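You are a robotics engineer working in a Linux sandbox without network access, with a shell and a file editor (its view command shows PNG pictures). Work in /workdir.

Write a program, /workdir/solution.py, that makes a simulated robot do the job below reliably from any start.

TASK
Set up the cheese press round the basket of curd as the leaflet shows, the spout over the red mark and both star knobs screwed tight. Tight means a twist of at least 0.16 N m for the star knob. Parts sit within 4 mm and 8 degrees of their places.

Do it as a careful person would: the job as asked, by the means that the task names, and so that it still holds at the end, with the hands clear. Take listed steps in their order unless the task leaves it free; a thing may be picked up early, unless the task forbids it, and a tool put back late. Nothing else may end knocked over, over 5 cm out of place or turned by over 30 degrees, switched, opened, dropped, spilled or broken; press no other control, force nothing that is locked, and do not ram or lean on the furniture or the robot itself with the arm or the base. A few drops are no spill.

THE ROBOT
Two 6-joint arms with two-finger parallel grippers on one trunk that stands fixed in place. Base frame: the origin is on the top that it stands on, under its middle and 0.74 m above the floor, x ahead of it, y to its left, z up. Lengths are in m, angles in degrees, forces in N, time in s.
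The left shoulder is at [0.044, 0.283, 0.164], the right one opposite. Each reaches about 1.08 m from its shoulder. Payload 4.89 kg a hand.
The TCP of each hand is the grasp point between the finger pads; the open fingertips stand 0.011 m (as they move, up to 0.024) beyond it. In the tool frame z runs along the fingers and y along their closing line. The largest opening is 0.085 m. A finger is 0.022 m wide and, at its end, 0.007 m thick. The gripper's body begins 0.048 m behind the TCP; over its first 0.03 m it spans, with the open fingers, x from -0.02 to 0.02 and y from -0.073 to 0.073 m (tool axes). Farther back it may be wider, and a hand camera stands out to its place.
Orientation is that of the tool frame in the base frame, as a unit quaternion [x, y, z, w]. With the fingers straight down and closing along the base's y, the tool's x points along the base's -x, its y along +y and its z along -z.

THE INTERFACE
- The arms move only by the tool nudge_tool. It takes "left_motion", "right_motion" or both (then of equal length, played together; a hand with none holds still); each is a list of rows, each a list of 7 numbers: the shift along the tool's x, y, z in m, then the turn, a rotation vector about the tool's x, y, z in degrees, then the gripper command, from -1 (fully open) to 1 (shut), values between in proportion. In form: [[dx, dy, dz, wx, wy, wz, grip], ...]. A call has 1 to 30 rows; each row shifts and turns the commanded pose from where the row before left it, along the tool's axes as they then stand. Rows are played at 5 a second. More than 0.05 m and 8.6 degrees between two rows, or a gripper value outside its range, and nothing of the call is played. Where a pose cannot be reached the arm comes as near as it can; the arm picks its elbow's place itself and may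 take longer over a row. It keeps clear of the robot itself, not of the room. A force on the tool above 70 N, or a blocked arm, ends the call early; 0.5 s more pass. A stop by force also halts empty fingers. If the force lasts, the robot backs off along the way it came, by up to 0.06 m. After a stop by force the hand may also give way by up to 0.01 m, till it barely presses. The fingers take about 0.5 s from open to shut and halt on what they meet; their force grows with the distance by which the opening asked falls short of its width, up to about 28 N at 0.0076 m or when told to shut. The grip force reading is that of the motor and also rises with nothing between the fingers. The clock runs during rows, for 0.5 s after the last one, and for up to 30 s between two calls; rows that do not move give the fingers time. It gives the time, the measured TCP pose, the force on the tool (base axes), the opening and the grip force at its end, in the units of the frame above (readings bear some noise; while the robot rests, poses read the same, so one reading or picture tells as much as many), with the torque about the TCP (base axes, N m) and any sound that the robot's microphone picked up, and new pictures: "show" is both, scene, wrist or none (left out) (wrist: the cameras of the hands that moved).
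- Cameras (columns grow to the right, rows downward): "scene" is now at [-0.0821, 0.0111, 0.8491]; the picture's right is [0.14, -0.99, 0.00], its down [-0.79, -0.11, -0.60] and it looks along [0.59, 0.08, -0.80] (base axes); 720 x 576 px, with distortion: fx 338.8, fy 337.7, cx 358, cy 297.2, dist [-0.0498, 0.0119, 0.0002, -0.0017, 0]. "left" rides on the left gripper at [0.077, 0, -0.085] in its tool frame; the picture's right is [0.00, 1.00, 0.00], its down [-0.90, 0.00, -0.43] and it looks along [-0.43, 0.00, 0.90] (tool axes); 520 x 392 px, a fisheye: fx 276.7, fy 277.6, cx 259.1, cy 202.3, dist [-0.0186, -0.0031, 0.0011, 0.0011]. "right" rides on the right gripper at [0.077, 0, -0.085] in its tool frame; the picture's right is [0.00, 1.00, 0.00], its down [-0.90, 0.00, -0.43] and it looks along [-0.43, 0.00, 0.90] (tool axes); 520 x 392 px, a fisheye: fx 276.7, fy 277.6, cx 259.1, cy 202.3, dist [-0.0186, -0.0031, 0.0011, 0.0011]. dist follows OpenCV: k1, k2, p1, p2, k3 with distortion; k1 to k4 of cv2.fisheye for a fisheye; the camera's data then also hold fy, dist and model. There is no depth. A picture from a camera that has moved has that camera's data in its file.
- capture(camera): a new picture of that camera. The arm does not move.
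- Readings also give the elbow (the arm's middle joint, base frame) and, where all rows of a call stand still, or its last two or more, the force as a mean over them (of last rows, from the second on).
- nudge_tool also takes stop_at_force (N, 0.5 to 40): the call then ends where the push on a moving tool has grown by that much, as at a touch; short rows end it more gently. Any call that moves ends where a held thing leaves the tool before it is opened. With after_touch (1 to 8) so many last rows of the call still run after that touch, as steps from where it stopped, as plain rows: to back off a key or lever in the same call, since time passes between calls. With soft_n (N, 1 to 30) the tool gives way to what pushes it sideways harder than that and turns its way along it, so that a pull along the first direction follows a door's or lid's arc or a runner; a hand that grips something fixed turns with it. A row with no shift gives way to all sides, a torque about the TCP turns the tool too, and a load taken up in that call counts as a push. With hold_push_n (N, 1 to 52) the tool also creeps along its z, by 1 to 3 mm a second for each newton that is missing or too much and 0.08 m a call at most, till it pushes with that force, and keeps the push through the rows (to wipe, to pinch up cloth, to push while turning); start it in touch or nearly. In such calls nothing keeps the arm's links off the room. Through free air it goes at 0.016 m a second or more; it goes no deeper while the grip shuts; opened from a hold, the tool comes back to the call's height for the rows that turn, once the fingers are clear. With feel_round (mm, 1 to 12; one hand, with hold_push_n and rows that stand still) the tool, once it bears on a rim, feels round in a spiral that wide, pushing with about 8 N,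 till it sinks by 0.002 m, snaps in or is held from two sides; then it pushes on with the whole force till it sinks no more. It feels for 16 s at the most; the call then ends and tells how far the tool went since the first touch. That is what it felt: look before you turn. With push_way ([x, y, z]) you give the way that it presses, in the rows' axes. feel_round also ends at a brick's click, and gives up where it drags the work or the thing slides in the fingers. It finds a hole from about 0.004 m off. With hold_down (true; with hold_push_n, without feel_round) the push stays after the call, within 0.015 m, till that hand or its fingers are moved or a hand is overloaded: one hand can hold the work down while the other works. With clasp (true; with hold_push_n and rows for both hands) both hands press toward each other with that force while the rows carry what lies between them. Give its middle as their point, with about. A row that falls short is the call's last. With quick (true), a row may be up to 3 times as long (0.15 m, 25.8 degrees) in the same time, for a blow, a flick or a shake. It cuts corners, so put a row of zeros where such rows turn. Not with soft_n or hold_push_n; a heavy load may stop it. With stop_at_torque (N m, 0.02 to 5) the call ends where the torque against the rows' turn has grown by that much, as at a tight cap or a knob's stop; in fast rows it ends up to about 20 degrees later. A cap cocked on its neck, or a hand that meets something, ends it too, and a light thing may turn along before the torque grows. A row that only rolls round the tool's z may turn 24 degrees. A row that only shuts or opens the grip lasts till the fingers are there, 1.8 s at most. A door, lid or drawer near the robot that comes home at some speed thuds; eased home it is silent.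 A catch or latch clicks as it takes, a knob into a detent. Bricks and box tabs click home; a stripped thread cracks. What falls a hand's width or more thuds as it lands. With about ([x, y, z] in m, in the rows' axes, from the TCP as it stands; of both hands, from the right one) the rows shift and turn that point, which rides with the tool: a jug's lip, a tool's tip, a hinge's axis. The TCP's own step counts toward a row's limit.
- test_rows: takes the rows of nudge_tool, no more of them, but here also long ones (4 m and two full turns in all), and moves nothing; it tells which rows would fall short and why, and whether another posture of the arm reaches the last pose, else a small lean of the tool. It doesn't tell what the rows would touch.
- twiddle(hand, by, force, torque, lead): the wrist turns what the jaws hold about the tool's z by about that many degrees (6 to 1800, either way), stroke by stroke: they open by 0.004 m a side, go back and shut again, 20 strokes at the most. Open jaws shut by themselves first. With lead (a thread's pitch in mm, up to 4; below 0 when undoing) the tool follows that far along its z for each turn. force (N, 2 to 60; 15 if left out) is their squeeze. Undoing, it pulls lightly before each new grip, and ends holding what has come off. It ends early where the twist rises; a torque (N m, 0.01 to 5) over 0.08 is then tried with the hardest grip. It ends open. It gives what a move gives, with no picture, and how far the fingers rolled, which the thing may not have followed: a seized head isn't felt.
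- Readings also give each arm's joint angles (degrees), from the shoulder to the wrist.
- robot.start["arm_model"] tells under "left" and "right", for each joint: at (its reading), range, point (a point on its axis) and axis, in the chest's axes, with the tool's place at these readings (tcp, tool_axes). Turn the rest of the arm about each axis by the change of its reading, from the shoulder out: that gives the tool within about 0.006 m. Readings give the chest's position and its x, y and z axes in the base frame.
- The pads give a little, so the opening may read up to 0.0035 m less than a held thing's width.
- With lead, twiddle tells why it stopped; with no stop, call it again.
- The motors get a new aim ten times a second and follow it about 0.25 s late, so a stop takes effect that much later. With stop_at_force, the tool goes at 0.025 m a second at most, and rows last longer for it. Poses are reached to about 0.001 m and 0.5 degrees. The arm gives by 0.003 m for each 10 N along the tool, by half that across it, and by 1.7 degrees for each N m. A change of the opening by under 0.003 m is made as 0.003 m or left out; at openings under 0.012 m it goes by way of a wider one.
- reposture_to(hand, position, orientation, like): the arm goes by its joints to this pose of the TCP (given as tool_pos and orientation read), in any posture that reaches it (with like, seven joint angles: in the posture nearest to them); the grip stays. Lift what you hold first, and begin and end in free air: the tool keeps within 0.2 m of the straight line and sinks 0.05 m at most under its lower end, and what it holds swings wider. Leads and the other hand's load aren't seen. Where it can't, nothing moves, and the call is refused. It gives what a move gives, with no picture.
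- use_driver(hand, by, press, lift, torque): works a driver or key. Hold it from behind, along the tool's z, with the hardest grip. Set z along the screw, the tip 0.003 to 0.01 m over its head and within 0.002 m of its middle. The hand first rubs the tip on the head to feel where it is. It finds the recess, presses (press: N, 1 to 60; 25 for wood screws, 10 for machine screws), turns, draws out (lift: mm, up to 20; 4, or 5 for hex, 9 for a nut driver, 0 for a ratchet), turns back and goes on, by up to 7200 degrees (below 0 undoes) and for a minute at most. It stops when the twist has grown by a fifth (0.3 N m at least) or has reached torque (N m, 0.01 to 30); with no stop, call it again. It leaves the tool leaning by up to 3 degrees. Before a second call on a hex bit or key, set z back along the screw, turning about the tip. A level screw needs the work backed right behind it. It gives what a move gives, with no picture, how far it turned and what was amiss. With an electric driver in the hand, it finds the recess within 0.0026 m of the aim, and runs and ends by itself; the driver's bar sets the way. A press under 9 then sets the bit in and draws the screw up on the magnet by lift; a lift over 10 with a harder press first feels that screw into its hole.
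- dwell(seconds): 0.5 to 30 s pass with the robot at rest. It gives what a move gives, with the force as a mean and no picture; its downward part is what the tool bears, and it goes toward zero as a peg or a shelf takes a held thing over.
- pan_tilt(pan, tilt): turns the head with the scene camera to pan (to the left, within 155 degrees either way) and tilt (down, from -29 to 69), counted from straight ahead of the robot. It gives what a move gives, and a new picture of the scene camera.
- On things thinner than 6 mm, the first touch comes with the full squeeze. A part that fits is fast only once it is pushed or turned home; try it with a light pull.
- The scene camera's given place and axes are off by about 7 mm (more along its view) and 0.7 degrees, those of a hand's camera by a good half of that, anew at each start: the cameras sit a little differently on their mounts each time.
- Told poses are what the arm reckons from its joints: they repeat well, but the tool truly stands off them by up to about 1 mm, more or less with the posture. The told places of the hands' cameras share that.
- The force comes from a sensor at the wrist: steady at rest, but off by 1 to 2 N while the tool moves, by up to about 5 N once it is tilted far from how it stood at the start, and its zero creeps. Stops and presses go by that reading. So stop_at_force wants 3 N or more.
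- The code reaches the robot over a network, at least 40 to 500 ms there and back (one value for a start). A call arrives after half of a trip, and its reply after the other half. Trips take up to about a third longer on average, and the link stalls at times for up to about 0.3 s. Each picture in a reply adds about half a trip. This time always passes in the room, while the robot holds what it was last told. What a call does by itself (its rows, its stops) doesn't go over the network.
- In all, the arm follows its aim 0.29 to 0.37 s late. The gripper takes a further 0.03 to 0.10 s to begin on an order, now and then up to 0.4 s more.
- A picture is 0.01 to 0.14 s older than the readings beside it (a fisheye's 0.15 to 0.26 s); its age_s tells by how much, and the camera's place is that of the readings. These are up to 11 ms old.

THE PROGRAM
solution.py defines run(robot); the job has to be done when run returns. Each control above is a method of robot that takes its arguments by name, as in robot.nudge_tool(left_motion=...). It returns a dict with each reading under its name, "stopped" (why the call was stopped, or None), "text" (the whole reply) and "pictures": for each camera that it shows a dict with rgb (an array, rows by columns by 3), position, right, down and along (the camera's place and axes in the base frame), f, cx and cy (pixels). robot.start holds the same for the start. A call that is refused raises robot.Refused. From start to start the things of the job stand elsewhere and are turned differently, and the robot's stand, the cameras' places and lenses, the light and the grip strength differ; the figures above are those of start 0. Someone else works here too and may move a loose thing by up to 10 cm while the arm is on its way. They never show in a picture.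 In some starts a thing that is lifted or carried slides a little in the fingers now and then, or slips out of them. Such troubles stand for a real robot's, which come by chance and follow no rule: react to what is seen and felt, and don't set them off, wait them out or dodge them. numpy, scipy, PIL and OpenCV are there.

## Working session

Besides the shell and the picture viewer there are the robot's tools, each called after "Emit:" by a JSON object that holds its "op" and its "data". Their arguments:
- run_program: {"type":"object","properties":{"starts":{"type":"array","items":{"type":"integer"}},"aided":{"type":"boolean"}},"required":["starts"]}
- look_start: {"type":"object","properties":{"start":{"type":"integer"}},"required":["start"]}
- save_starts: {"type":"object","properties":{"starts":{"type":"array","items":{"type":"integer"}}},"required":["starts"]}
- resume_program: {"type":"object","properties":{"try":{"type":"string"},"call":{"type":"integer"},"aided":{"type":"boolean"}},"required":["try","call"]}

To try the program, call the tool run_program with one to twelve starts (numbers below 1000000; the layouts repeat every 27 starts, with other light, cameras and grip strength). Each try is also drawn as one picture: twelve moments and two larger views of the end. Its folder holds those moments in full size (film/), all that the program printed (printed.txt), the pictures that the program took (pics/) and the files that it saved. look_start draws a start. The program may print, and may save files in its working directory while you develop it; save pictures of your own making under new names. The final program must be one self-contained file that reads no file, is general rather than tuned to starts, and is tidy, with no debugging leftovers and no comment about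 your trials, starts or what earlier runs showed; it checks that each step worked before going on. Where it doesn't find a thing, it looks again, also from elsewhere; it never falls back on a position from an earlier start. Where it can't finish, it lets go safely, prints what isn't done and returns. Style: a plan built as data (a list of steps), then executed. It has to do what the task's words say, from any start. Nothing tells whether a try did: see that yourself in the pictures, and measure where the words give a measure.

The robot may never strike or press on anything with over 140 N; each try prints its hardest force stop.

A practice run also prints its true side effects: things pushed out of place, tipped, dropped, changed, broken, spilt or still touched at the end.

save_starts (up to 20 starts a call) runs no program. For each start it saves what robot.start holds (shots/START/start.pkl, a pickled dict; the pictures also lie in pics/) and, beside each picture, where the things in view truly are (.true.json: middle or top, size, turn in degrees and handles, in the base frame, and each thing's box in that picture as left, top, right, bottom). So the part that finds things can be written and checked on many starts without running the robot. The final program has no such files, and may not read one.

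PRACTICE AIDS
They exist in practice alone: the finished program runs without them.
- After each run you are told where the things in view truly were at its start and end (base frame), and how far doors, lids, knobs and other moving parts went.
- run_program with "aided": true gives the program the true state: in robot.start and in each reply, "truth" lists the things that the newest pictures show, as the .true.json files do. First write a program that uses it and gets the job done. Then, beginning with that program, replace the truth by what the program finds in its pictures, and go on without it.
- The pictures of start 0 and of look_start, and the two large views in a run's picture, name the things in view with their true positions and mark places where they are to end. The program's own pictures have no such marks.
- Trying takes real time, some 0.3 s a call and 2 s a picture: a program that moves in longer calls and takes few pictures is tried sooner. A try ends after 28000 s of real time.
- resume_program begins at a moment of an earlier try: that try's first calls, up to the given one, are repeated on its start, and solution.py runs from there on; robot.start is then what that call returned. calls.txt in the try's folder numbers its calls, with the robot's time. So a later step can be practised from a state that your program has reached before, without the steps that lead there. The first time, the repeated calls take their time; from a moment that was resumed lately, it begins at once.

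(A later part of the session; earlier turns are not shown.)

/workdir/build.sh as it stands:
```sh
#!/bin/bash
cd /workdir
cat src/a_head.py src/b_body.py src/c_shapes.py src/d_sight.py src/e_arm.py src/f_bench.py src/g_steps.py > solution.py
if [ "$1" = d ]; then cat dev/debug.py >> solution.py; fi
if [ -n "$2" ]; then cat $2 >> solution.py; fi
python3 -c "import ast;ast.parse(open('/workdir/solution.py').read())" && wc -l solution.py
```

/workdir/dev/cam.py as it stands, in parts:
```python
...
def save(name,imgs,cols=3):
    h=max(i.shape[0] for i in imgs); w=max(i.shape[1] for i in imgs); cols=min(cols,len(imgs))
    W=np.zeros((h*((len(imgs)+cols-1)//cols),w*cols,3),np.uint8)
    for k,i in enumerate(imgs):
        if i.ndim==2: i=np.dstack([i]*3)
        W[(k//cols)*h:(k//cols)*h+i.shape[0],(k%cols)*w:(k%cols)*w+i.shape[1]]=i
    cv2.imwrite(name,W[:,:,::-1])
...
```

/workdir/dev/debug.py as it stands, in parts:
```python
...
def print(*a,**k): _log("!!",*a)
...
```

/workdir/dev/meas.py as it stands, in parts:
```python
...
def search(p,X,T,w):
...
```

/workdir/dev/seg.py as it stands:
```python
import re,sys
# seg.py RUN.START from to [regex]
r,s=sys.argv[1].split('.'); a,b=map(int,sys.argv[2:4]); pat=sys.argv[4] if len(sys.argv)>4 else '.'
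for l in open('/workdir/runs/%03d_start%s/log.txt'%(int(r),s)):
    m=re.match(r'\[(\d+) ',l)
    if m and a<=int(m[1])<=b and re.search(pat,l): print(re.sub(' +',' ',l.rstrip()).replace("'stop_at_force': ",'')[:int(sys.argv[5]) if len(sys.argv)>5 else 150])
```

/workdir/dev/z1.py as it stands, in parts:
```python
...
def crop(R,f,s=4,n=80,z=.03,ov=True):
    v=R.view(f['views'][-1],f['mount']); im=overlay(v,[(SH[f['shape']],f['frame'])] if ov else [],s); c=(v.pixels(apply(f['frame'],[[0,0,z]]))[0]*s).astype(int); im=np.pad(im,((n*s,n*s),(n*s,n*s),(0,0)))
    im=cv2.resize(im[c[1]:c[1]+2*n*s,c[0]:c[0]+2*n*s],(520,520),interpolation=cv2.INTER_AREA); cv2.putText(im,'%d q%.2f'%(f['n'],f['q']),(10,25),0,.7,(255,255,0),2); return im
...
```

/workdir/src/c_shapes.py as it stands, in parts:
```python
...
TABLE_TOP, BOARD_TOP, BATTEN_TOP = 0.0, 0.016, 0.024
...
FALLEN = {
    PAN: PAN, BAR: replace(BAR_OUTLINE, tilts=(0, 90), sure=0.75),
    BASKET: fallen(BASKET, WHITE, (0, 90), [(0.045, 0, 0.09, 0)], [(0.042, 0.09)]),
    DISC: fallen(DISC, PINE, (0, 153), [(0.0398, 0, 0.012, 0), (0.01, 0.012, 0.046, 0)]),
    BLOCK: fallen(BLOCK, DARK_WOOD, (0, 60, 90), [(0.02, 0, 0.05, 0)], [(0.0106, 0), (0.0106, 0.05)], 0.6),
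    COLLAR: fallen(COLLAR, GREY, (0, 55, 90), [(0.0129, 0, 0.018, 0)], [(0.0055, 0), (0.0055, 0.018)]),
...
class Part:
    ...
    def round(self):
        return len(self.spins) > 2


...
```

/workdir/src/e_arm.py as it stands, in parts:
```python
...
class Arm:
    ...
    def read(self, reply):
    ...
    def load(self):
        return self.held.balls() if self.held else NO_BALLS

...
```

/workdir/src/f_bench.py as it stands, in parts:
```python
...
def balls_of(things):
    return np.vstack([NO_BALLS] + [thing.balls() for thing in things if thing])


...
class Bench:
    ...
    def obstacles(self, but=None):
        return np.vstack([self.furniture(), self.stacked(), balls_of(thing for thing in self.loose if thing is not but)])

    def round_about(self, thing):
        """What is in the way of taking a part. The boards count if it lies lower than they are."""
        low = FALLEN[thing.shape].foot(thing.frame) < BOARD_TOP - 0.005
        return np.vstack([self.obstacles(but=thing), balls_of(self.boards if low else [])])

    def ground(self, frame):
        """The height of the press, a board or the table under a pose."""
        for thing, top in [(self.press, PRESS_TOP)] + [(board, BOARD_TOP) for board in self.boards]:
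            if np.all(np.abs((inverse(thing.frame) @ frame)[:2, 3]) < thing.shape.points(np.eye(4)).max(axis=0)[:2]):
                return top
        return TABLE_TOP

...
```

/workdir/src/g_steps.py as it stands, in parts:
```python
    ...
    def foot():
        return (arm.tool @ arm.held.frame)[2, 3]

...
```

```bash
cd /workdir; python3 - <<'E'
p='src/f_bench.py'; s=open(p).read()
old='''        """What is in the way of taking a part. The boards count if it lies lower than they are."""
        low = FALLEN[thing.shape].foot(thing.frame) < BOARD_TOP - 0.005
        return np.vstack([self.obstacles(but=thing), balls_of(self.boards if low else [])])
'''
new='''        """What is in the way of taking a part. The boards count if it lies beside them and lower than they are."""
        beside = thing.askew or self.ground(thing.frame) == TABLE_TOP
        low = FALLEN[thing.shape].foot(thing.frame) < BOARD_TOP - 0.005
        return np.vstack([self.obstacles(but=thing), balls_of(self.boards if beside and low else [])])
'''
assert s.count(old)==1; open(p,'w').write(s.replace(old,new))
E
./build.sh d; cd dev; timeout 560 python3 mock.py "range(0,27,2)" 2>&1 | tail -16 | cut -c1-150
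```

```text
1901 solution.py
0 15s rows 1403 calls 179 parkl(60,0.60) cal6 cal1 look look look SLIDE 0.16/0.160 right x0.00 p30 pan:r basket:r disc:l parkr(48,0.60) cal6 block:l b
2 6s rows 1157 calls 154 parkl(42,0.60) cal6 cal1 look look look pan:r basket:r disc:r block:r bar:r7 collar:r collar:r knob:r knob:r parkr(35,0.45)
4 5s rows 1137 calls 154 parkl(1,0.45) cal6 cal1 look look look pan:r10 basket:r disc:r block:r bar:r7 collar:r collar:r knob:r knob:r parkr(29,0.45)
6 5s rows 1151 calls 154 parkl(41,0.60) cal6 cal1 look look look pan:r basket:r disc:r block:r bar:r collar:r collar:r knob:r knob:r parkr(33,0.45)
8 15s rows 1385 calls 177 parkl(64,0.60) cal6 cal1 look look look SLIDE 0.12/0.120 right x0.00 p30 pan:r basket:r disc:l parkr(24,0.60) cal6 block:l b
10 17s rows 1405 calls 179 parkr(-41,0.45) cal6 cal1 look look look SLIDE 0.12/0.120 left x0.12 p0 pan:r parkl(60,0.60) cal6 basket:r disc:l parkr(46,
12 5s rows 1127 calls 154 parkl(43,0.60) cal6 cal1 look look look pan:r basket:r disc:r block:r bar:r7 collar:r collar:r knob:r knob:r parkr(35,0.45)
14 6s rows 1157 calls 155 parkl(42,0.60) cal6 cal1 look look look pan:r10 basket:r disc:r block:r bar:r collar:r collar:r knob:r knob:r parkr(35,0.45)
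16 12s rows 1343 calls 177 parkl(55,0.60) cal6 cal1 look look look SLIDE 0.08/0.080 right x-0.12 p0 pan:r basket:r disc:l parkr(47,0.60) cal6 block:l 
18 5s rows 1137 calls 154 parkl(9,0.60) cal6 cal1 look look look pan:r basket:r disc:r block:r bar:r collar:r collar:r knob:r knob:r parkr(30,0.45)
20 5s rows 1159 calls 154 parkl(55,0.60) cal6 cal1 look look look pan:r10 basket:r disc:r block:r bar:r7 collar:r collar:r knob:r knob:r parkr(33,0.45
22 5s rows 1144 calls 154 parkl(72,0.60) cal6 cal1 look look look pan:r10 basket:r disc:r block:r bar:r7 collar:r collar:r knob:r knob:r parkr(38,0.45
24 5s rows 1160 calls 154 parkl(71,0.45) cal6 cal1 look look look pan:r10 basket:r disc:r block:r bar:r7 collar:r collar:r knob:r knob:r parkr(34,0.45
26 12s rows 1335 calls 176 parkl(64,0.60) cal6 cal1 look look look SLIDE 0.08/0.080 right x0.00 p30 pan:r basket:r disc:l parkr(35,0.60) cal6 block:l 
```

```bash
cd /workdir/dev; for s in 129:24:45 130:42:58 139:62:76 138:178:192; do IFS=: read a b c <<<"$s"; echo "== $a"; python3 seg.py 030.$a $b $c '!!|note_|check_loose|> take|fit' 150 | awk 'NR<=14'; done
```

```text
== 129
[25 63] fit whey pan 2 (0.1828,-0.2467,0.0159,y46.7,t0.0) d [-0.1 -0.3 -0.1] q0.93 s0.94
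[25 63] fit whey pan 2 (0.1800,-0.2528,0.0002,y50.2,t0.0) d [ 3. -3.6 0.2] q0.36 s0.96
[25 63] fit whey pan 2 (0.1828,-0.2467,0.0160,y46.7,t0.0) d [-0.1 -0.3 -0.2] q0.94 s0.94
[25 63] fit whey pan 2 (0.1827,-0.2467,0.0159,y46.7,t0.0) d [-0. -0. -0.1] q0.95 s0.94
[25 63] fit whey pan 2 (0.1828,-0.2467,0.0159,y46.7,t0.0) d [-0. -0. -0.1] q0.94 s0.94
[28 68] fit whey pan 1 (0.1976,-0.2461,0.0161,y46.6,t0.0) d [14.9 0.6 0. ] q0.07 s0.84 NOSPOUT
[30 70] !! whey pan into the recess, its spout over the red mark: the whey pan is not where it was
[34 81] note_fallen + ['whey pan(0.2262,-0.1956,0.0182,y46.8,t0.0)T0'] - []
[34 81] > take right whey pan (0.2348,-0.1359,0.0524,y-8.2,t0.0) lean 0 spin -90 tilt None w 0.0044 score 0.045
[37 90] fit whey pan 1 (0.2268,-0.1949,0.0178,y46.6,t0.0) d [ 0.6 0.7 -0.4] q0.99 s1.00
[39 92] fit whey pan 2 (0.2265,-0.1953,0.0159,y46.5,t0.0) d [ 0.5 0. -0.1] q0.91 s0.95
[39 92] fit whey pan 2 (0.2239,-0.2012,0.0002,y50.1,t0.0) d [ 3.5 -3.2 0.2] q0.35 s0.97
[39 92] fit whey pan 2 (0.2269,-0.1950,0.0173,y46.4,t0.0) d [ 0.1 -0.1 -0.9] q0.80 s0.95
[39 92] fit whey pan 2 (0.2265,-0.1953,0.0158,y46.6,t0.0) d [-0. -0. -0.1] q0.91 s0.95
== 130
[42 118] fit press 1 (0.3214,0.0601,0.0003,y30.6,t0.0) d [ 0.2 -0.1 0.3] q0.83 s0.97
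[42 118] fit whey pan 1 (0.3214,0.0608,0.0274,y-59.8,t0.0) d [-0. 0.6 0.4] q1.00 s1.00
[42 118] > take right curd basket (0.0858,-0.1796,0.1040,y-119.5,t0.0) lean 0 spin 300 tilt None w 0.0052 score 0.055
[45 126] fit curd basket 1 (0.0486,-0.1582,0.0161,y-0.4,t0.0) d [ 0.6 -0.1 0.2] q0.99 s1.00
[47 129] fit curd basket 2 (0.0486,-0.1583,0.0161,y-1.4,t0.0) d [ 0. -0. 0.1] q0.53 s0.94
[47 129] fit curd basket 2 (0.0451,-0.1520,0.0000,y-1.0,t0.0) d [-3.7 0.1 0. ] q0.20 s0.95
[47 129] fit curd basket 2 (0.0486,-0.1582,0.0161,y-1.4,t0.0) d [ 0. -0. 0.2] q0.53 s0.94
[47 129] fit curd basket 2 (0.0486,-0.1584,0.0166,y-1.4,t0.0) d [ 0. -0.1 0.4] q0.53 s0.93
[47 129] fit curd basket 2 (0.0486,-0.1583,0.0163,y-2.1,t0.0) d [ 0. -0. 0.1] q0.53 s0.93
[47 129] !! curd basket onto the pan: the curd basket is not where it was
[51 138] note_fallen + [] - []
[55 152] note_fallen + ['curd basket(0.0914,-0.2237,0.0161,y73.3,t0.0)T0'] - []
[55 152] > take right curd basket (0.0814,-0.1813,0.1041,y-166.7,t0.0) lean 0 spin 60 tilt None w 0.0052 score 0.054
[58 163] fit curd basket 1 (0.0918,-0.2235,0.0160,y74.2,t0.0) d [ 0.4 0.2 -0.1] q0.99 s1.00
== 139
[63 145] fit press 1 (0.4223,-0.0056,0.0000,y46.7,t0.0) d [-0.4 -0. 0. ] q0.88 s0.62
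[63 145] fit curd basket 1 (0.4231,-0.0056,0.0311,y-13.7,t0.0) d [0.3 0.4 0.1] q0.98 s0.97
[63 145] > take right pressing disc (0.6382,0.1343,0.0650,y-149.7,t0.0) lean 0 spin 300 tilt None w 0.02 score 0.055
[66 150] fit pressing disc 1 (0.6385,0.1346,0.0159,y0.7,t0.0) d [ 0.3 0.3 -0.1] q0.98 s1.00
[68 152] fit pressing disc 2 (0.6385,0.1346,0.0159,y1.1,t0.0) d [ 0. 0. -0.1] q0.51 s0.96
[68 152] fit pressing disc 2 (0.6403,0.1383,0.0001,y0.2,t0.0) d [-2.1 1.5 0.1] q0.20 s1.00
[68 152] fit pressing disc 2 (0.6385,0.1346,0.0159,y1.1,t0.0) d [ 0. 0. -0.1] q0.51 s0.96
[68 152] fit pressing disc 2 (0.6387,0.1347,0.0153,y1.1,t0.0) d [ 0.2 0.1 -0.7] q0.51 s0.96
[68 152] fit pressing disc 2 (0.6385,0.1346,0.0159,y1.5,t0.0) d [ 0. 0. -0.1] q0.50 s0.96
[68 152] !! pressing disc into the basket: the pressing disc is not where it was
[72 160] note_fallen + ['pressing disc(0.6850,0.1712,0.0192,y-0.1,t7.7)T8'] - []
[72 160] > take right pressing disc (0.6873,0.1773,0.0678,y-110.6,t7.3) lean 0.0 spin 0.0 tilt 0 w 0.02 score 0.033
[75 169] fit pressing disc 1 (0.6844,0.1718,0.0192,y16.3,t7.7) d [-0.6 0.5 0. ] q0.92 s1.00
== 138
[180 347] fit press 1 (0.3415,0.0400,-0.0000,y45.4,t0.0) d [-0.2 0.1 -0. ] q0.79 s0.35
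[180 347] fit thrust collar 1 (0.4084,0.1072,0.1631,y15.1,t0.0) d [ 0.2 -0.4 0.1] q1.00 s1.00
[180 347] > take right star knob (0.4663,0.2988,0.0460,y-130.8,t0.0) lean 0 spin 90 tilt None w 0.0344 score 0.055
[183 352] fit star knob 1 (0.4657,0.2992,0.0160,y-10.7,t0.0) d [-0.6 0.3 0. ] q1.00 s1.00
[185 354] fit star knob 2 (0.4657,0.2991,0.0160,y-10.7,t0.0) d [ 0. -0. 0.] q0.50 s1.00
[185 354] fit star knob 2 (0.4679,0.3023,0.0001,y-11.2,t0.0) d [-1.1 -0.7 0.1] q0.23 s1.00
[185 354] fit star knob 2 (0.4657,0.2991,0.0160,y-10.7,t0.0) d [-0. -0. 0.] q0.50 s1.00
[185 354] fit star knob 2 (0.4657,0.2991,0.0162,y-10.7,t0.0) d [-0. -0. 0.2] q0.50 s1.00
[185 354] fit star knob 2 (0.4657,0.2991,0.0160,y-10.7,t0.0) d [ 0. -0. 0.] q0.50 s1.00
[185 354] !! first star knob onto its rod: the star knob is not where it was
[189 361] note_fallen + ['star knob(0.5234,0.2383,0.0146,y42.6,t0.0)T0'] - []
[189 361] > take right star knob (0.4212,0.2463,0.0460,y-130.7,t0.0) lean 0 spin 150 tilt None w 0.0344 score 0.055
[192 371] fit star knob 1 (0.4207,0.2460,0.0160,y49.1,t0.0) d [-0.5 -0.3 -0. ] q0.98 s1.00
```

```bash
cd /workdir/dev; python3 - <<'E'
import re,glob,collections
ok=collections.defaultdict(list); bad=[]
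for f in glob.glob('../runs/0[23][0-9]_start*/log.txt'):
    if int(f.split('/')[2][:3])<26: continue
    L=open(f).read().split('\n')
    for i,l in enumerate(L[:-1]):
        m=re.search(r'fit (whey pan|curd basket|pressing disc|pressing block|cross bar|thrust collar|star knob) 2 .* q([0-9.]+)',l)
        if m and ' 2 (' not in L[i+1]:
            if 'not where it was' in L[i+1]: bad.append((m[1],float(m[2])))
            elif 'nudge' in L[i+1]: ok[m[1]].append(float(m[2]))
for k,v in ok.items(): print(k,len(v),sorted(v)[:6])
print(bad)
E
```

```text
whey pan 53 [0.75, 0.8, 0.83, 0.86, 0.86, 0.86]
curd basket 44 [0.88, 0.94, 0.95, 0.96, 0.97, 0.97]
pressing disc 48 [0.84, 0.85, 0.85, 0.86, 0.86, 0.87]
pressing block 47 [0.81, 0.83, 0.84, 0.84, 0.86, 0.88]
cross bar 41 [0.9, 0.91, 0.92, 0.92, 0.93, 0.94]
thrust collar 107 [0.59, 0.62, 0.62, 0.62, 0.62, 0.77]
star knob 102 [0.43, 0.54, 0.57, 0.57, 0.6, 0.63]
[]
```

```bash
cd /workdir; ./build.sh; rm -rf keep/src_031; cp -r src keep/src_031; cp solution.py keep/solution_031.py; grep -n -i -E "debug|open\(|pickle|truth|trial|start [0-9]" solution.py; awk 'length>150' solution.py | wc -l; python3 - <<'E'
import ast,re
src=open('/workdir/solution.py').read(); t=ast.parse(src)
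names=set()
for n in ast.walk(t):
    if isinstance(n,(ast.FunctionDef,ast.ClassDef)): names.add(n.name)
for n in t.body:
    if isinstance(n,ast.Assign):
        for x in ast.walk(n.targets[0]):
            if isinstance(x,ast.Name): names.add(x.id)
    if isinstance(n,(ast.Import,ast.ImportFrom)):
        for a in n.names: names.add(a.asname or a.name)
print('unused:',[n for n in names if len(re.findall(r'\b'+n+r'\b',src))<2])
E
```

```text
1809 solution.py
0
unused: []
```

Emit:
{"op": "run_program", "data": {"starts": [141,142,143,144,145,146,147,148,149,150,151,160]}}

```text
start 141: the program ran to its end; ended at 854 s after 317 calls; force stops 0; side effects: none; picture: runs/031_start141/film.png
truly, at the start (base frame, m): cheese press base middle [0.379, 0.035, 0.096], turned 40.0 degrees; whey pan middle [0.228, -0.254, 0.027], turned 137.0 degrees; curd basket middle [0.107, -0.164, 0.061], turned 47.0 degrees; pressing disc middle [0.606, 0.117, 0.039], turned 45.0 degrees; pressing block middle [0.535, 0.187, 0.041], turned 45.0 degrees; cross bar middle [0.638, 0.269, 0.034], turned 135.0 degrees; thrust collar middle [0.225, -0.11, 0.025], turned 47.0 degrees; thrust collar middle [0.174, -0.062, 0.025], turned 47.0 degrees; star knob middle [0.454, 0.226, 0.028], turned 45.0 degrees; star knob middle [0.503, 0.275, 0.028], turned 45.0 degrees; cheese press right board middle [0.585, 0.216, 0.012], turned 45.0 degrees; cheese press leaflet middle [0.214, 0.234, 0.133], turned 46.0 degrees
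truly, at the end (base frame, m): cheese press base middle [0.38, 0.03, 0.096], turned 37.0 degrees; whey pan middle [0.389, 0.017, 0.038], turned 37.0 degrees; curd basket middle [0.379, 0.029, 0.076], turned 24.0 degrees; pressing disc middle [0.379, 0.027, 0.104], turned 79.0 degrees; pressing block middle [0.379, 0.028, 0.118], turned 53.0 degrees; cross bar middle [0.381, 0.03, 0.153], turned -142.0 degrees; thrust collar middle [0.456, 0.088, 0.172], turned 53.0 degrees; thrust collar middle [0.305, -0.028, 0.172], turned 44.0 degrees; star knob middle [0.456, 0.088, 0.194], turned -175.0 degrees; star knob middle [0.305, -0.027, 0.194], turned -164.0 degrees
The press is set up.

start 142: the program ran to its end; ended at 1063 s after 399 calls; force stops 0; side effects: none; picture: runs/031_start142/film.png
truly, at the start (base frame, m): cheese press base middle [0.333, 0.012, 0.096], turned 27.0 degrees; whey pan middle [0.188, -0.29, 0.027], turned 139.0 degrees; curd basket middle [0.064, -0.171, 0.061], turned 49.0 degrees; pressing disc middle [0.6, 0.09, 0.039], turned 41.0 degrees; pressing block middle [0.534, 0.165, 0.041], turned 41.0 degrees; cross bar middle [0.642, 0.24, 0.034], turned 131.0 degrees; thrust collar middle [0.182, -0.146, 0.025], turned 49.0 degrees; thrust collar middle [0.129, -0.1, 0.025], turned 49.0 degrees; star knob middle [0.456, 0.209, 0.028], turned 41.0 degrees; star knob middle [0.508, 0.255, 0.028], turned 41.0 degrees; cheese press right board middle [0.586, 0.19, 0.012], turned 41.0 degrees; cheese press leaflet middle [0.165, 0.223, 0.133], turned 45.0 degrees
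truly, at the end (base frame, m): cheese press base middle [0.333, 0.011, 0.096], turned 26.0 degrees; whey pan middle [0.339, -0.003, 0.038], turned 26.0 degrees; curd basket middle [0.332, 0.011, 0.076], turned 18.0 degrees; pressing disc middle [0.332, 0.011, 0.104], turned 65.0 degrees; pressing block middle [0.332, 0.012, 0.118], turned 65.0 degrees; cross bar middle [0.334, 0.01, 0.153], turned -154.0 degrees; thrust collar middle [0.419, 0.051, 0.172], turned 50.0 degrees; thrust collar middle [0.248, -0.031, 0.172], turned 49.0 degrees; star knob middle [0.419, 0.052, 0.194], turned -161.0 degrees; star knob middle [0.248, -0.031, 0.194], turned -161.0 degrees
second star knob tight: the star knob is not tight
The press is set up.

start 143: the program ran to its end; ended at 967 s after 334 calls; force stops 0; side effects: none; picture: runs/031_start143/film.png
truly, at the start (base frame, m): cheese press base middle [0.549, 0.11, 0.096], turned 102.0 degrees; whey pan middle [0.619, -0.213, 0.027], turned -178.0 degrees; curd basket middle [0.469, -0.233, 0.061], turned 92.0 degrees; pressing disc middle [0.638, 0.344, 0.039], turned 92.0 degrees; pressing block middle [0.539, 0.34, 0.041], turned 92.0 degrees; cross bar middle [0.548, 0.471, 0.034], turned -178.0 degrees; thrust collar middle [0.516, -0.111, 0.025], turned 92.0 degrees; thrust collar middle [0.446, -0.113, 0.025], turned 92.0 degrees; star knob middle [0.455, 0.306, 0.028], turned 92.0 degrees; star knob middle [0.452, 0.376, 0.028], turned 92.0 degrees; cheese press left board middle [0.548, -0.185, 0.014], turned 92.0 degrees; cheese press right board middle [0.551, 0.396, 0.012], turned 92.0 degrees; cheese press leaflet middle [0.229, 0.125, 0.133], turned 99.0 degrees
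truly, at the end (base frame, m): cheese press base middle [0.548, 0.11, 0.096], turned 102.0 degrees; whey pan middle [0.562, 0.114, 0.038], turned 103.0 degrees; curd basket middle [0.547, 0.111, 0.076], turned 163.0 degrees; pressing disc middle [0.547, 0.112, 0.104], turned 71.0 degrees; pressing block middle [0.547, 0.112, 0.118], turned 71.0 degrees; cross bar middle [0.548, 0.111, 0.153], turned 103.0 degrees; thrust collar middle [0.569, 0.018, 0.172], turned 104.0 degrees; thrust collar middle [0.527, 0.203, 0.172], turned 105.0 degrees; star knob middle [0.528, 0.203, 0.194], turned -142.0 degrees; star knob middle [0.568, 0.018, 0.194], turned 122.0 degrees; cheese press leaflet middle [0.226, 0.124, 0.133], turned 98.0 degrees
The press is set up.

start 144: the program ran to its end; ended at 852 s after 291 calls; force stops 0; side effects: none; picture: runs/031_start144/film.png
truly, at the start (base frame, m): cheese press base middle [0.343, -0.009, 0.096], turned 47.0 degrees; whey pan middle [0.204, -0.301, 0.027], turned 134.0 degrees; curd basket middle [0.108, -0.122, 0.061], turned 34.0 degrees; pressing disc middle [0.583, 0.08, 0.039], turned 48.0 degrees; pressing block middle [0.508, 0.147, 0.041], turned 48.0 degrees; cross bar middle [0.606, 0.234, 0.034], turned 138.0 degrees; thrust collar middle [0.211, -0.156, 0.025], turned 44.0 degrees; thrust collar middle [0.164, -0.105, 0.025], turned 44.0 degrees; star knob middle [0.425, 0.181, 0.028], turned 48.0 degrees; star knob middle [0.471, 0.233, 0.028], turned 48.0 degrees; cheese press right board middle [0.556, 0.178, 0.012], turned 48.0 degrees; cheese press leaflet middle [0.171, 0.223, 0.133], turned 43.0 degrees
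truly, at the end (base frame, m): cheese press base middle [0.343, -0.009, 0.096], turned 46.0 degrees; whey pan middle [0.354, -0.02, 0.038], turned 46.0 degrees; curd basket middle [0.343, -0.01, 0.076], turned 19.0 degrees; pressing disc middle [0.344, -0.009, 0.104], turned 29.0 degrees; pressing block middle [0.343, -0.009, 0.118], turned 62.0 degrees; cross bar middle [0.342, -0.009, 0.153], turned -134.0 degrees; thrust collar middle [0.277, -0.078, 0.172], turned 64.0 degrees; thrust collar middle [0.408, 0.059, 0.172], turned 33.0 degrees; star knob middle [0.277, -0.078, 0.194], turned -167.0 degrees; star knob middle [0.409, 0.059, 0.194], turned -157.0 degrees
The press is set up.

start 145: the program ran to its end; ended at 920 s after 321 calls; force stops 0; side effects: none; picture: runs/031_start145/film.png
truly, at the start (base frame, m): cheese press base middle [0.505, 0.087, 0.096], turned 94.0 degrees; whey pan middle [0.62, -0.228, 0.027], turned -178.0 degrees; curd basket middle [0.47, -0.248, 0.061], turned 92.0 degrees; pressing disc middle [0.605, 0.328, 0.039], turned 85.0 degrees; pressing block middle [0.505, 0.337, 0.041], turned 85.0 degrees; cross bar middle [0.531, 0.465, 0.034], turned 175.0 degrees; thrust collar middle [0.516, -0.126, 0.025], turned 92.0 degrees; thrust collar middle [0.446, -0.128, 0.025], turned 92.0 degrees; star knob middle [0.418, 0.314, 0.028], turned 85.0 degrees; star knob middle [0.424, 0.383, 0.028], turned 85.0 degrees; cheese press right board middle [0.525, 0.39, 0.012], turned 85.0 degrees; cheese press left board middle [0.549, -0.2, 0.014], turned 92.0 degrees; folded green t-shirt middle [0.559, 0.769, 0.052], turned 90.0 degrees; folded grey t-shirt middle [0.553, 0.775, 0.031], turned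 91.0 degrees
truly, at the end (base frame, m): cheese press base middle [0.504, 0.088, 0.096], turned 95.0 degrees; whey pan middle [0.518, 0.09, 0.038], turned 94.0 degrees; curd basket middle [0.503, 0.09, 0.076], turned 162.0 degrees; pressing disc middle [0.504, 0.09, 0.104], turned 56.0 degrees; pressing block middle [0.504, 0.089, 0.118], turned 57.0 degrees; cross bar middle [0.504, 0.089, 0.153], turned 94.0 degrees; thrust collar middle [0.511, -0.006, 0.172], turned 92.0 degrees; thrust collar middle [0.495, 0.184, 0.172], turned 82.0 degrees; star knob middle [0.496, 0.183, 0.194], turned -150.0 degrees; star knob middle [0.512, -0.006, 0.194], turned 135.0 degrees; cheese press leaflet middle [0.21, 0.111, 0.133], turned 86.0 degrees
The press is set up.

start 146: the program ran to its end; ended at 816 s after 282 calls; force stops 0; side effects: none; picture: runs/031_start146/film.png
truly, at the start (base frame, m): cheese press base middle [0.386, 0.051, 0.096], turned 40.0 degrees; whey pan middle [0.189, -0.25, 0.027], turned 132.0 degrees; curd basket middle [0.077, -0.149, 0.061], turned 42.0 degrees; pressing disc middle [0.594, 0.165, 0.039], turned 44.0 degrees; pressing block middle [0.525, 0.237, 0.041], turned 44.0 degrees; cross bar middle [0.629, 0.316, 0.034], turned 134.0 degrees; thrust collar middle [0.2, -0.106, 0.025], turned 42.0 degrees; thrust collar middle [0.153, -0.054, 0.025], turned 42.0 degrees; star knob middle [0.444, 0.278, 0.028], turned 44.0 degrees; star knob middle [0.495, 0.326, 0.028], turned 44.0 degrees; cheese press leaflet middle [0.168, 0.247, 0.133], turned 42.0 degrees; cheese press right board middle [0.575, 0.264, 0.012], turned 44.0 degrees
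truly, at the end (base frame, m): cheese press base middle [0.384, 0.052, 0.096], turned 40.0 degrees; whey pan middle [0.393, 0.041, 0.038], turned 39.0 degrees; curd basket middle [0.383, 0.054, 0.076], turned 24.0 degrees; pressing disc middle [0.384, 0.054, 0.104], turned 81.0 degrees; pressing block middle [0.384, 0.055, 0.118], turned 54.0 degrees; cross bar middle [0.384, 0.052, 0.153], turned 39.0 degrees; thrust collar middle [0.311, -0.008, 0.172], turned 54.0 degrees; thrust collar middle [0.457, 0.112, 0.172], turned 47.0 degrees; star knob middle [0.311, -0.009, 0.194], turned -178.0 degrees; star knob middle [0.457, 0.112, 0.194], turned -176.0 degrees; cheese press leaflet middle [0.168, 0.247, 0.133], turned 42.0 degrees
The press is set up.

start 147: the program ran to its end; ended at 904 s after 340 calls; force stops 0; side effects: none; picture: runs/031_start147/film.png
truly, at the start (base frame, m): cheese press base middle [0.374, 0.039, 0.096], turned 48.0 degrees; whey pan middle [0.215, -0.258, 0.027], turned 135.0 degrees; curd basket middle [0.099, -0.162, 0.061], turned 45.0 degrees; pressing disc middle [0.625, 0.123, 0.039], turned 44.0 degrees; pressing block middle [0.556, 0.195, 0.041], turned 44.0 degrees; cross bar middle [0.66, 0.275, 0.034], turned 134.0 degrees; thrust collar middle [0.219, -0.113, 0.025], turned 45.0 degrees; thrust collar middle [0.17, -0.063, 0.025], turned 45.0 degrees; star knob middle [0.476, 0.236, 0.028], turned 44.0 degrees; star knob middle [0.526, 0.284, 0.028], turned 44.0 degrees; cheese press leaflet middle [0.163, 0.229, 0.133], turned 43.0 degrees; cheese press right board middle [0.606, 0.223, 0.012], turned 44.0 degrees
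truly, at the end (base frame, m): cheese press base middle [0.373, 0.04, 0.096], turned 48.0 degrees; whey pan middle [0.384, 0.029, 0.038], turned 48.0 degrees; curd basket middle [0.373, 0.04, 0.076], turned 34.0 degrees; pressing disc middle [0.373, 0.041, 0.104], turned 30.0 degrees; pressing block middle [0.373, 0.041, 0.118], turned 63.0 degrees; cross bar middle [0.373, 0.04, 0.153], turned -133.0 degrees; thrust collar middle [0.437, 0.11, 0.172], turned 42.0 degrees; thrust collar middle [0.308, -0.03, 0.172], turned 36.0 degrees; star knob middle [0.308, -0.03, 0.194], turned -157.0 degrees; star knob middle [0.437, 0.11, 0.194], turned -153.0 degrees
The press is set up.

start 148: the program ran to its end; ended at 929 s after 325 calls; force stops 0; side effects: none; picture: runs/031_start148/film.png
truly, at the start (base frame, m): cheese press base middle [0.518, 0.084, 0.096], turned 85.0 degrees; whey pan middle [0.621, -0.224, 0.027], turned -176.0 degrees; curd basket middle [0.472, -0.248, 0.061], turned 94.0 degrees; pressing disc middle [0.6, 0.312, 0.039], turned 85.0 degrees; pressing block middle [0.501, 0.321, 0.041], turned 85.0 degrees; cross bar middle [0.528, 0.449, 0.034], turned 175.0 degrees; thrust collar middle [0.514, -0.125, 0.025], turned 94.0 degrees; thrust collar middle [0.444, -0.129, 0.025], turned 94.0 degrees; star knob middle [0.413, 0.299, 0.028], turned 85.0 degrees; star knob middle [0.42, 0.368, 0.028], turned 85.0 degrees; cheese press left board middle [0.549, -0.198, 0.014], turned 94.0 degrees; cheese press right board middle [0.521, 0.374, 0.012], turned 85.0 degrees; cheese press leaflet middle [0.216, 0.078, 0.133], turned 97.0 degrees
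truly, at the end (base frame, m): cheese press base middle [0.517, 0.085, 0.096], turned 85.0 degrees; whey pan middle [0.532, 0.084, 0.038], turned 85.0 degrees; curd basket middle [0.517, 0.086, 0.076], turned 150.0 degrees; pressing disc middle [0.518, 0.085, 0.104], turned 44.0 degrees; pressing block middle [0.518, 0.085, 0.118], turned 44.0 degrees; cross bar middle [0.517, 0.085, 0.153], turned 85.0 degrees; thrust collar middle [0.509, -0.01, 0.172], turned 88.0 degrees; thrust collar middle [0.525, 0.179, 0.172], turned 117.0 degrees; star knob middle [0.525, 0.179, 0.194], turned -145.0 degrees; star knob middle [0.508, -0.01, 0.194], turned 120.0 degrees; cheese press leaflet middle [0.216, 0.077, 0.133], turned 96.0 degrees
The press is set up.

start 149: the program ran to its end; ended at 975 s after 347 calls; force stops 0; side effects: none; picture: runs/031_start149/film.png
truly, at the start (base frame, m): cheese press base middle [0.363, 0.032, 0.096], turned 47.0 degrees; whey pan middle [0.207, -0.287, 0.027], turned 125.0 degrees; curd basket middle [0.109, -0.172, 0.061], turned 35.0 degrees; pressing disc middle [0.619, 0.103, 0.039], turned 46.0 degrees; pressing block middle [0.548, 0.173, 0.041], turned 46.0 degrees; cross bar middle [0.65, 0.255, 0.034], turned 136.0 degrees; thrust collar middle [0.236, -0.145, 0.025], turned 35.0 degrees; thrust collar middle [0.196, -0.088, 0.025], turned 35.0 degrees; star knob middle [0.466, 0.211, 0.028], turned 46.0 degrees; star knob middle [0.515, 0.261, 0.028], turned 46.0 degrees; cheese press right board middle [0.597, 0.202, 0.012], turned 46.0 degrees; cheese press leaflet middle [0.173, 0.224, 0.133], turned 44.0 degrees
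truly, at the end (base frame, m): cheese press base middle [0.363, 0.029, 0.096], turned 46.0 degrees; whey pan middle [0.373, 0.018, 0.038], turned 45.0 degrees; curd basket middle [0.362, 0.028, 0.076], turned 22.0 degrees; pressing disc middle [0.363, 0.028, 0.104], turned 28.0 degrees; pressing block middle [0.363, 0.028, 0.118], turned 59.0 degrees; cross bar middle [0.363, 0.028, 0.153], turned -134.0 degrees; thrust collar middle [0.297, -0.039, 0.172], turned 53.0 degrees; thrust collar middle [0.43, 0.096, 0.172], turned 20.0 degrees; star knob middle [0.43, 0.097, 0.194], turned -110.0 degrees; star knob middle [0.297, -0.039, 0.194], turned -171.0 degrees
second star knob onto its rod: the star knob is not where it was
The press is set up.

start 150: the program ran to its end; ended at 859 s after 294 calls; force stops 0; side effects: none; picture: runs/031_start150/film.png
truly, at the start (base frame, m): cheese press base middle [0.346, 0.067, 0.096], turned 44.0 degrees; whey pan middle [0.202, -0.234, 0.027], turned 130.0 degrees; curd basket middle [0.094, -0.128, 0.061], turned 40.0 degrees; pressing disc middle [0.593, 0.134, 0.039], turned 47.0 degrees; pressing block middle [0.52, 0.202, 0.041], turned 47.0 degrees; cross bar middle [0.619, 0.288, 0.034], turned 137.0 degrees; thrust collar middle [0.219, -0.09, 0.025], turned 40.0 degrees; thrust collar middle [0.174, -0.036, 0.025], turned 40.0 degrees; star knob middle [0.437, 0.238, 0.028], turned 47.0 degrees; star knob middle [0.484, 0.289, 0.028], turned 47.0 degrees; cheese press leaflet middle [0.177, 0.257, 0.133], turned 43.0 degrees
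truly, at the end (base frame, m): cheese press base middle [0.346, 0.065, 0.096], turned 43.0 degrees; whey pan middle [0.356, 0.053, 0.038], turned 43.0 degrees; curd basket middle [0.345, 0.063, 0.076], turned 27.0 degrees; pressing disc middle [0.345, 0.064, 0.104], turned 87.0 degrees; pressing block middle [0.345, 0.064, 0.118], turned 29.0 degrees; cross bar middle [0.346, 0.064, 0.153], turned -137.0 degrees; thrust collar middle [0.415, 0.13, 0.172], turned 53.0 degrees; thrust collar middle [0.277, 0.0, 0.172], turned 17.0 degrees; star knob middle [0.415, 0.13, 0.194], turned -158.0 degrees; star knob middle [0.277, 0.0, 0.194], turned -171.0 degrees; cheese press leaflet middle [0.177, 0.257, 0.133], turned 43.0 degrees
second star knob onto its rod: the star knob is not where it was
The press is set up.

start 151: the program ran to its end; ended at 929 s after 343 calls; force stops 0; side effects: none; picture: runs/031_start151/film.png
truly, at the start (base frame, m): cheese press base middle [0.496, 0.09, 0.096], turned 92.0 degrees; whey pan middle [0.624, -0.208, 0.027], turned -178.0 degrees; curd basket middle [0.474, -0.228, 0.061], turned 92.0 degrees; pressing disc middle [0.633, 0.317, 0.039], turned 94.0 degrees; pressing block middle [0.533, 0.31, 0.041], turned 94.0 degrees; cross bar middle [0.539, 0.44, 0.034], turned -176.0 degrees; thrust collar middle [0.521, -0.106, 0.025], turned 92.0 degrees; thrust collar middle [0.451, -0.108, 0.025], turned 92.0 degrees; star knob middle [0.45, 0.273, 0.028], turned 94.0 degrees; star knob middle [0.445, 0.343, 0.028], turned 94.0 degrees; cheese press left board middle [0.553, -0.181, 0.014], turned 92.0 degrees; cheese press right board middle [0.544, 0.365, 0.012], turned 94.0 degrees; cheese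 press leaflet middle [0.214, 0.051, 0.133], turned 97.0 degrees
truly, at the end (base frame, m): cheese press base middle [0.495, 0.091, 0.096], turned 92.0 degrees; whey pan middle [0.509, 0.092, 0.038], turned 91.0 degrees; curd basket middle [0.495, 0.092, 0.076], turned 155.0 degrees; pressing disc middle [0.495, 0.091, 0.104], turned 48.0 degrees; pressing block middle [0.495, 0.091, 0.118], turned 64.0 degrees; cross bar middle [0.495, 0.092, 0.153], turned 91.0 degrees; thrust collar middle [0.497, -0.005, 0.172], turned 91.0 degrees; thrust collar middle [0.492, 0.186, 0.172], turned 122.0 degrees; star knob middle [0.492, 0.186, 0.194], turned -109.0 degrees; star knob middle [0.497, -0.004, 0.194], turned 129.0 degrees; cheese press leaflet middle [0.213, 0.051, 0.133], turned 96.0 degrees
The press is set up.

start 160: the program ran to its end; ended at 1015 s after 369 calls; force stops 0; side effects: none; picture: runs/031_start160/film.png
truly, at the start (base frame, m): cheese press base middle [0.533, -0.333, 0.096], turned 79.0 degrees; whey pan middle [0.601, -0.66, 0.027], turned -179.0 degrees; curd basket middle [0.452, -0.678, 0.061], turned 91.0 degrees; pressing disc middle [0.623, -0.056, 0.039], turned 99.0 degrees; pressing block middle [0.524, -0.072, 0.041], turned 99.0 degrees; cross bar middle [0.517, 0.059, 0.034], turned -171.0 degrees; thrust collar middle [0.499, -0.557, 0.025], turned 91.0 degrees; thrust collar middle [0.429, -0.559, 0.025], turned 91.0 degrees; star knob middle [0.445, -0.116, 0.028], turned 99.0 degrees; star knob middle [0.434, -0.047, 0.028], turned 99.0 degrees; cheese press right board middle [0.53, -0.015, 0.012], turned 99.0 degrees; cheese press leaflet middle [0.233, -0.335, 0.133], turned 90.0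 degrees
truly, at the end (base frame, m): cheese press base middle [0.53, -0.333, 0.096], turned 80.0 degrees; whey pan middle [0.544, -0.336, 0.038], turned 80.0 degrees; curd basket middle [0.53, -0.332, 0.076], turned 171.0 degrees; pressing disc middle [0.53, -0.333, 0.104], turned 56.0 degrees; pressing block middle [0.531, -0.333, 0.118], turned 57.0 degrees; cross bar middle [0.53, -0.333, 0.153], turned -100.0 degrees; thrust collar middle [0.513, -0.427, 0.172], turned 111.0 degrees; thrust collar middle [0.547, -0.24, 0.172], turned 125.0 degrees; star knob middle [0.547, -0.24, 0.194], turned -136.0 degrees; star knob middle [0.513, -0.427, 0.194], turned 151.0 degrees; cheese press leaflet middle [0.254, -0.334, 0.133], turned 91.0 degrees
The press is set up.
```

```bash
cd /workdir; cmp solution.py keep/solution_031.py && cmp solution.py runs/031_start160/solution.py && echo "solution.py = the file of run 031"; ls runs | grep 031 | tr '\n' ' '; echo; ls runs/031_start142 runs/031_start142/film; for d in runs/031_start*; do echo "${d##*start}: $(tr '\n' '|' < $d/printed.txt)"; done; tail -12 runs/031_start142/calls.txt | cut -c1-220; echo; grep -c -i -E "thud|left the tool" runs/031_start*/calls.txt
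```

```text
solution.py = the file of run 031
031_start141 031_start142 031_start143 031_start144 031_start145 031_start146 031_start147 031_start148 031_start149 031_start150 031_start151 031_start160 
runs/031_start142:
calls.txt
film
film.png
pics
printed.txt
solution.py

runs/031_start142/film:
00_0s.png
01_33s.png
02_60s.png
03_107s.png
04_157s.png
05_217s.png
06_281s.png
07_391s.png
08_539s.png
09_776s.png
10_935s.png
11_1063s.png
141: The press is set up.|
142: second star knob tight: the star knob is not tight|The press is set up.|
143: The press is set up.|
144: The press is set up.|
145: The press is set up.|
146: The press is set up.|
147: The press is set up.|
148: The press is set up.|
149: second star knob onto its rod: the star knob is not where it was|The press is set up.|
150: second star knob onto its rod: the star knob is not where it was|The press is set up.|
151: The press is set up.|
160: The press is set up.|
388 1047.2 s nudge_tool
389 1048.3 s nudge_tool
390 1049.7 s nudge_tool
391 1050.7 s nudge_tool
392 1052.2 s nudge_tool
393 1053.2 s nudge_tool
394 1054.6 s nudge_tool
395 1055.7 s nudge_tool
396 1057.1 s nudge_tool
397 1058.7 s nudge_tool
398 1060.2 s nudge_tool
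399 1063.2 s nudge_tool

runs/031_start141/calls.txt:0
runs/031_start142/calls.txt:0
runs/031_start143/calls.txt:0
runs/031_start144/calls.txt:0
runs/031_start145/calls.txt:0
runs/031_start146/calls.txt:0
runs/031_start147/calls.txt:0
runs/031_start148/calls.txt:0
runs/031_start149/calls.txt:0
runs/031_start150/calls.txt:0
runs/031_start151/calls.txt:0
runs/031_start160/calls.txt:0
```

```bash
cd /workdir; python3 - <<'E'
import numpy as np
# end truth as reported by run 031: press(x,y,yaw), pan(x,y,yaw), basket, disc, block, bar(x,y,yaw), collars, knobs
R={141:[(.38,.03,37),(.389,.017,37),(.379,.029),(.379,.027),(.379,.028),(.381,.03,-142),(.456,.088),(.305,-.028),(.456,.088),(.305,-.027)],
142:[(.333,.011,26),(.339,-.003,26),(.332,.011),(.332,.011),(.332,.012),(.334,.01,-154),(.419,.051),(.248,-.031),(.419,.052),(.248,-.031)],
143:[(.548,.11,102),(.562,.114,103),(.547,.111),(.547,.112),(.547,.112),(.548,.111,103),(.569,.018),(.527,.203),(.528,.203),(.568,.018)],
144:[(.343,-.009,46),(.354,-.02,46),(.343,-.01),(.344,-.009),(.343,-.009),(.342,-.009,-134),(.277,-.078),(.408,.059),(.277,-.078),(.409,.059)],
145:[(.504,.088,95),(.518,.09,94),(.503,.09),(.504,.09),(.504,.089),(.504,.089,94),(.511,-.006),(.495,.184),(.496,.183),(.512,-.006)],
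146:[(.384,.052,40),(.393,.041,39),(.383,.054),(.384,.054),(.384,.055),(.384,.052,39),(.311,-.008),(.457,.112),(.311,-.009),(.457,.112)],
147:[(.373,.04,48),(.384,.029,48),(.373,.04),(.373,.041),(.373,.041),(.373,.04,-133),(.437,.11),(.308,-.03),(.308,-.03),(.437,.11)],
148:[(.517,.085,85),(.532,.084,85),(.517,.086),(.518,.085),(.518,.085),(.517,.085,85),(.509,-.01),(.525,.179),(.525,.179),(.508,-.01)],
149:[(.363,.029,46),(.373,.018,45),(.362,.028),(.363,.028),(.363,.028),(.363,.028,-134),(.297,-.039),(.43,.096),(.43,.097),(.297,-.039)],
150:[(.346,.065,43),(.356,.053,43),(.345,.063),(.345,.064),(.345,.064),(.346,.064,-137),(.415,.13),(.277,0),(.415,.13),(.277,0)],
151:[(.495,.091,92),(.509,.092,91),(.495,.092),(.495,.091),(.495,.091),(.495,.092,91),(.497,-.005),(.492,.186),(.492,.186),(.497,-.004)],
160:[(.53,-.333,80),(.544,-.336,80),(.53,-.332),(.53,-.333),(.531,-.333),(.53,-.333,-100),(.513,-.427),(.547,-.24),(.547,-.24),(.513,-.427)]}
for s,r in R.items():
    p=np.array(r[0][:2]); a=np.radians(r[0][2]); ex=np.array([np.cos(a),np.sin(a)]); ey=np.array([-ex[1],ex[0]])
    d=lambda q,t: 1000*np.linalg.norm(np.array(q[:2])-t)
    offs=[d(r[1],p-0.015*ey)]+[d(q,p) for q in r[2:6]]+[min(d(q,p+k*0.095*ex) for k in(-1,1)) for q in r[6:]]
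    print(s,'mm',np.round(offs,1),'pan yaw',r[1][2]-r[0][2],'bar yaw',(r[5][2]-r[0][2]+90)%180-90)
E
python3 - <<'E'
from PIL import Image, ImageDraw
import glob
ds=sorted(glob.glob('/workdir/runs/031_start*'))
M=Image.new('RGB',(4*400,3*320))
for i,d in enumerate(ds):
    im=Image.open(d+'/film.png').convert('RGB').crop((70,600,570,1000)).resize((400,320))
    ImageDraw.Draw(im).text((4,4),d.split('start')[-1],fill=(255,255,255)); M.paste(im,(i%4*400,i//4*320))
M.save('/workdir/m.png')
E
```

```text
141 mm [1.  1.4 3.2 2.2 1.  0.8 1.2 0.8 0.9] pan yaw 0 bar yaw 1
142 mm [0.8 1.  1.  1.4 1.4 1.8 0.5 0.9 0.5] pan yaw 0 bar yaw 0
143 mm [1.1 1.4 2.2 2.2 1.  1.6 1.3 0.3 1. ] pan yaw 1 bar yaw 1
144 mm [0.6 1.  1.  0.  1.  0.7 1.  0.7 0.3] pan yaw 0 bar yaw 0
145 mm [1.2 2.2 2.  1.  1.  1.4 1.5 0.5 0.7] pan yaw -1 bar yaw -1
146 mm [0.8 2.2 2.  3.  0.  1.1 1.1 0.2 1.1] pan yaw -1 bar yaw -1
147 mm [1.  0.  1.  1.  0.  0.7 1.6 1.6 0.7] pan yaw 0 bar yaw -1
148 mm [0.3 1.  1.  1.  0.  0.5 0.7 0.7 0.8] pan yaw 0 bar yaw 0
149 mm [1.  1.4 1.  1.  1.  0.3 1.7 1.1 0.3] pan yaw -1 bar yaw 0
150 mm [1.1 2.2 1.4 1.4 1.  0.5 0.5 0.5 0.5] pan yaw 0 bar yaw 0
151 mm [1.1 1.  0.  0.  1.  1.7 0.3 0.3 1.3] pan yaw -1 bar yaw -1
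160 mm [0.9 1.  0.  1.  0.  0.7 0.8 0.8 0.7] pan yaw 0 bar yaw 0
```

View /workdir/m.png

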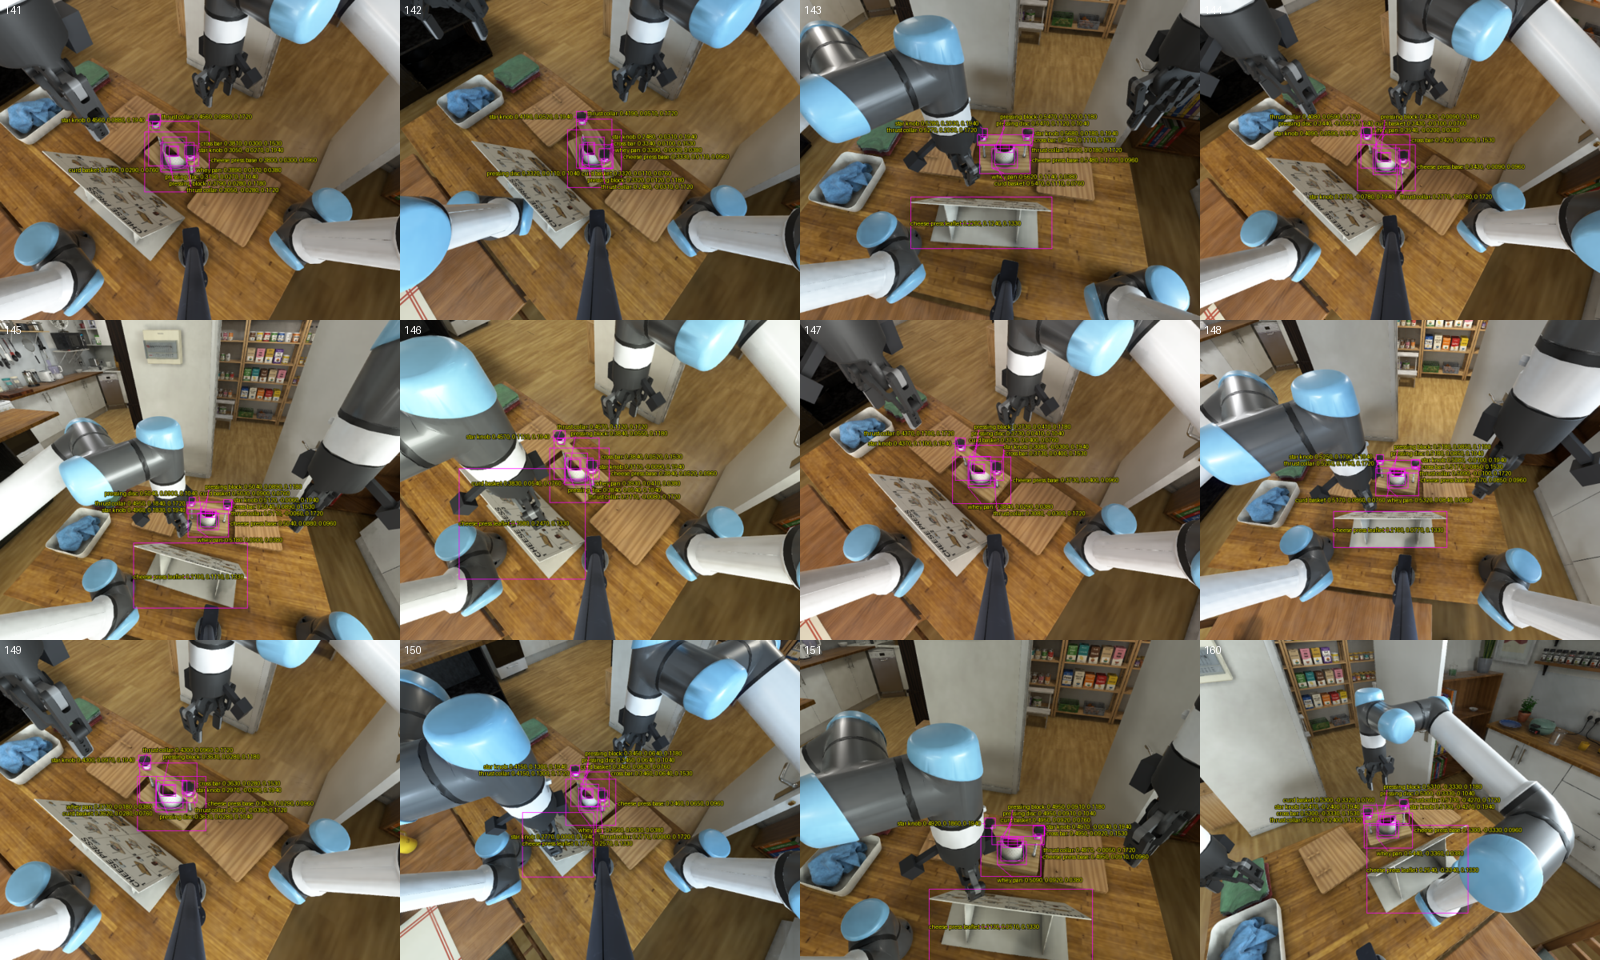

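```bash
cd /workdir; python3 - <<'E'
from PIL import Image, ImageDraw
import glob,json,os
M=Image.new('RGB',(6*260,4*196))
for r,s in enumerate((149,150)):
    fs=sorted(glob.glob(f'runs/031_start{s}/pics/*right.png'))
    pos=[json.load(open(f[:-4]+'.json')) for f in fs]
    key=[k for k in pos[0] if 'pos' in k][0]
    tail=list(zip(fs,pos))[-18:-6]
    for i,(f,p) in enumerate(tail):
        im=Image.open(f).convert('RGB').resize((260,196))
        ImageDraw.Draw(im).text((30,4),f"{s} {os.path.basename(f)[:3]} {[round(v,2) for v in p[key]]}",fill=(255,255,0))
        M.paste(im,(i%6*260,(2*r+i//6)*196))
M.save('m.png')
Image.open('runs/031_start160/film.png').crop((0,0,1280,600)).save('m2.png')
E
```

```text
(no output)
```

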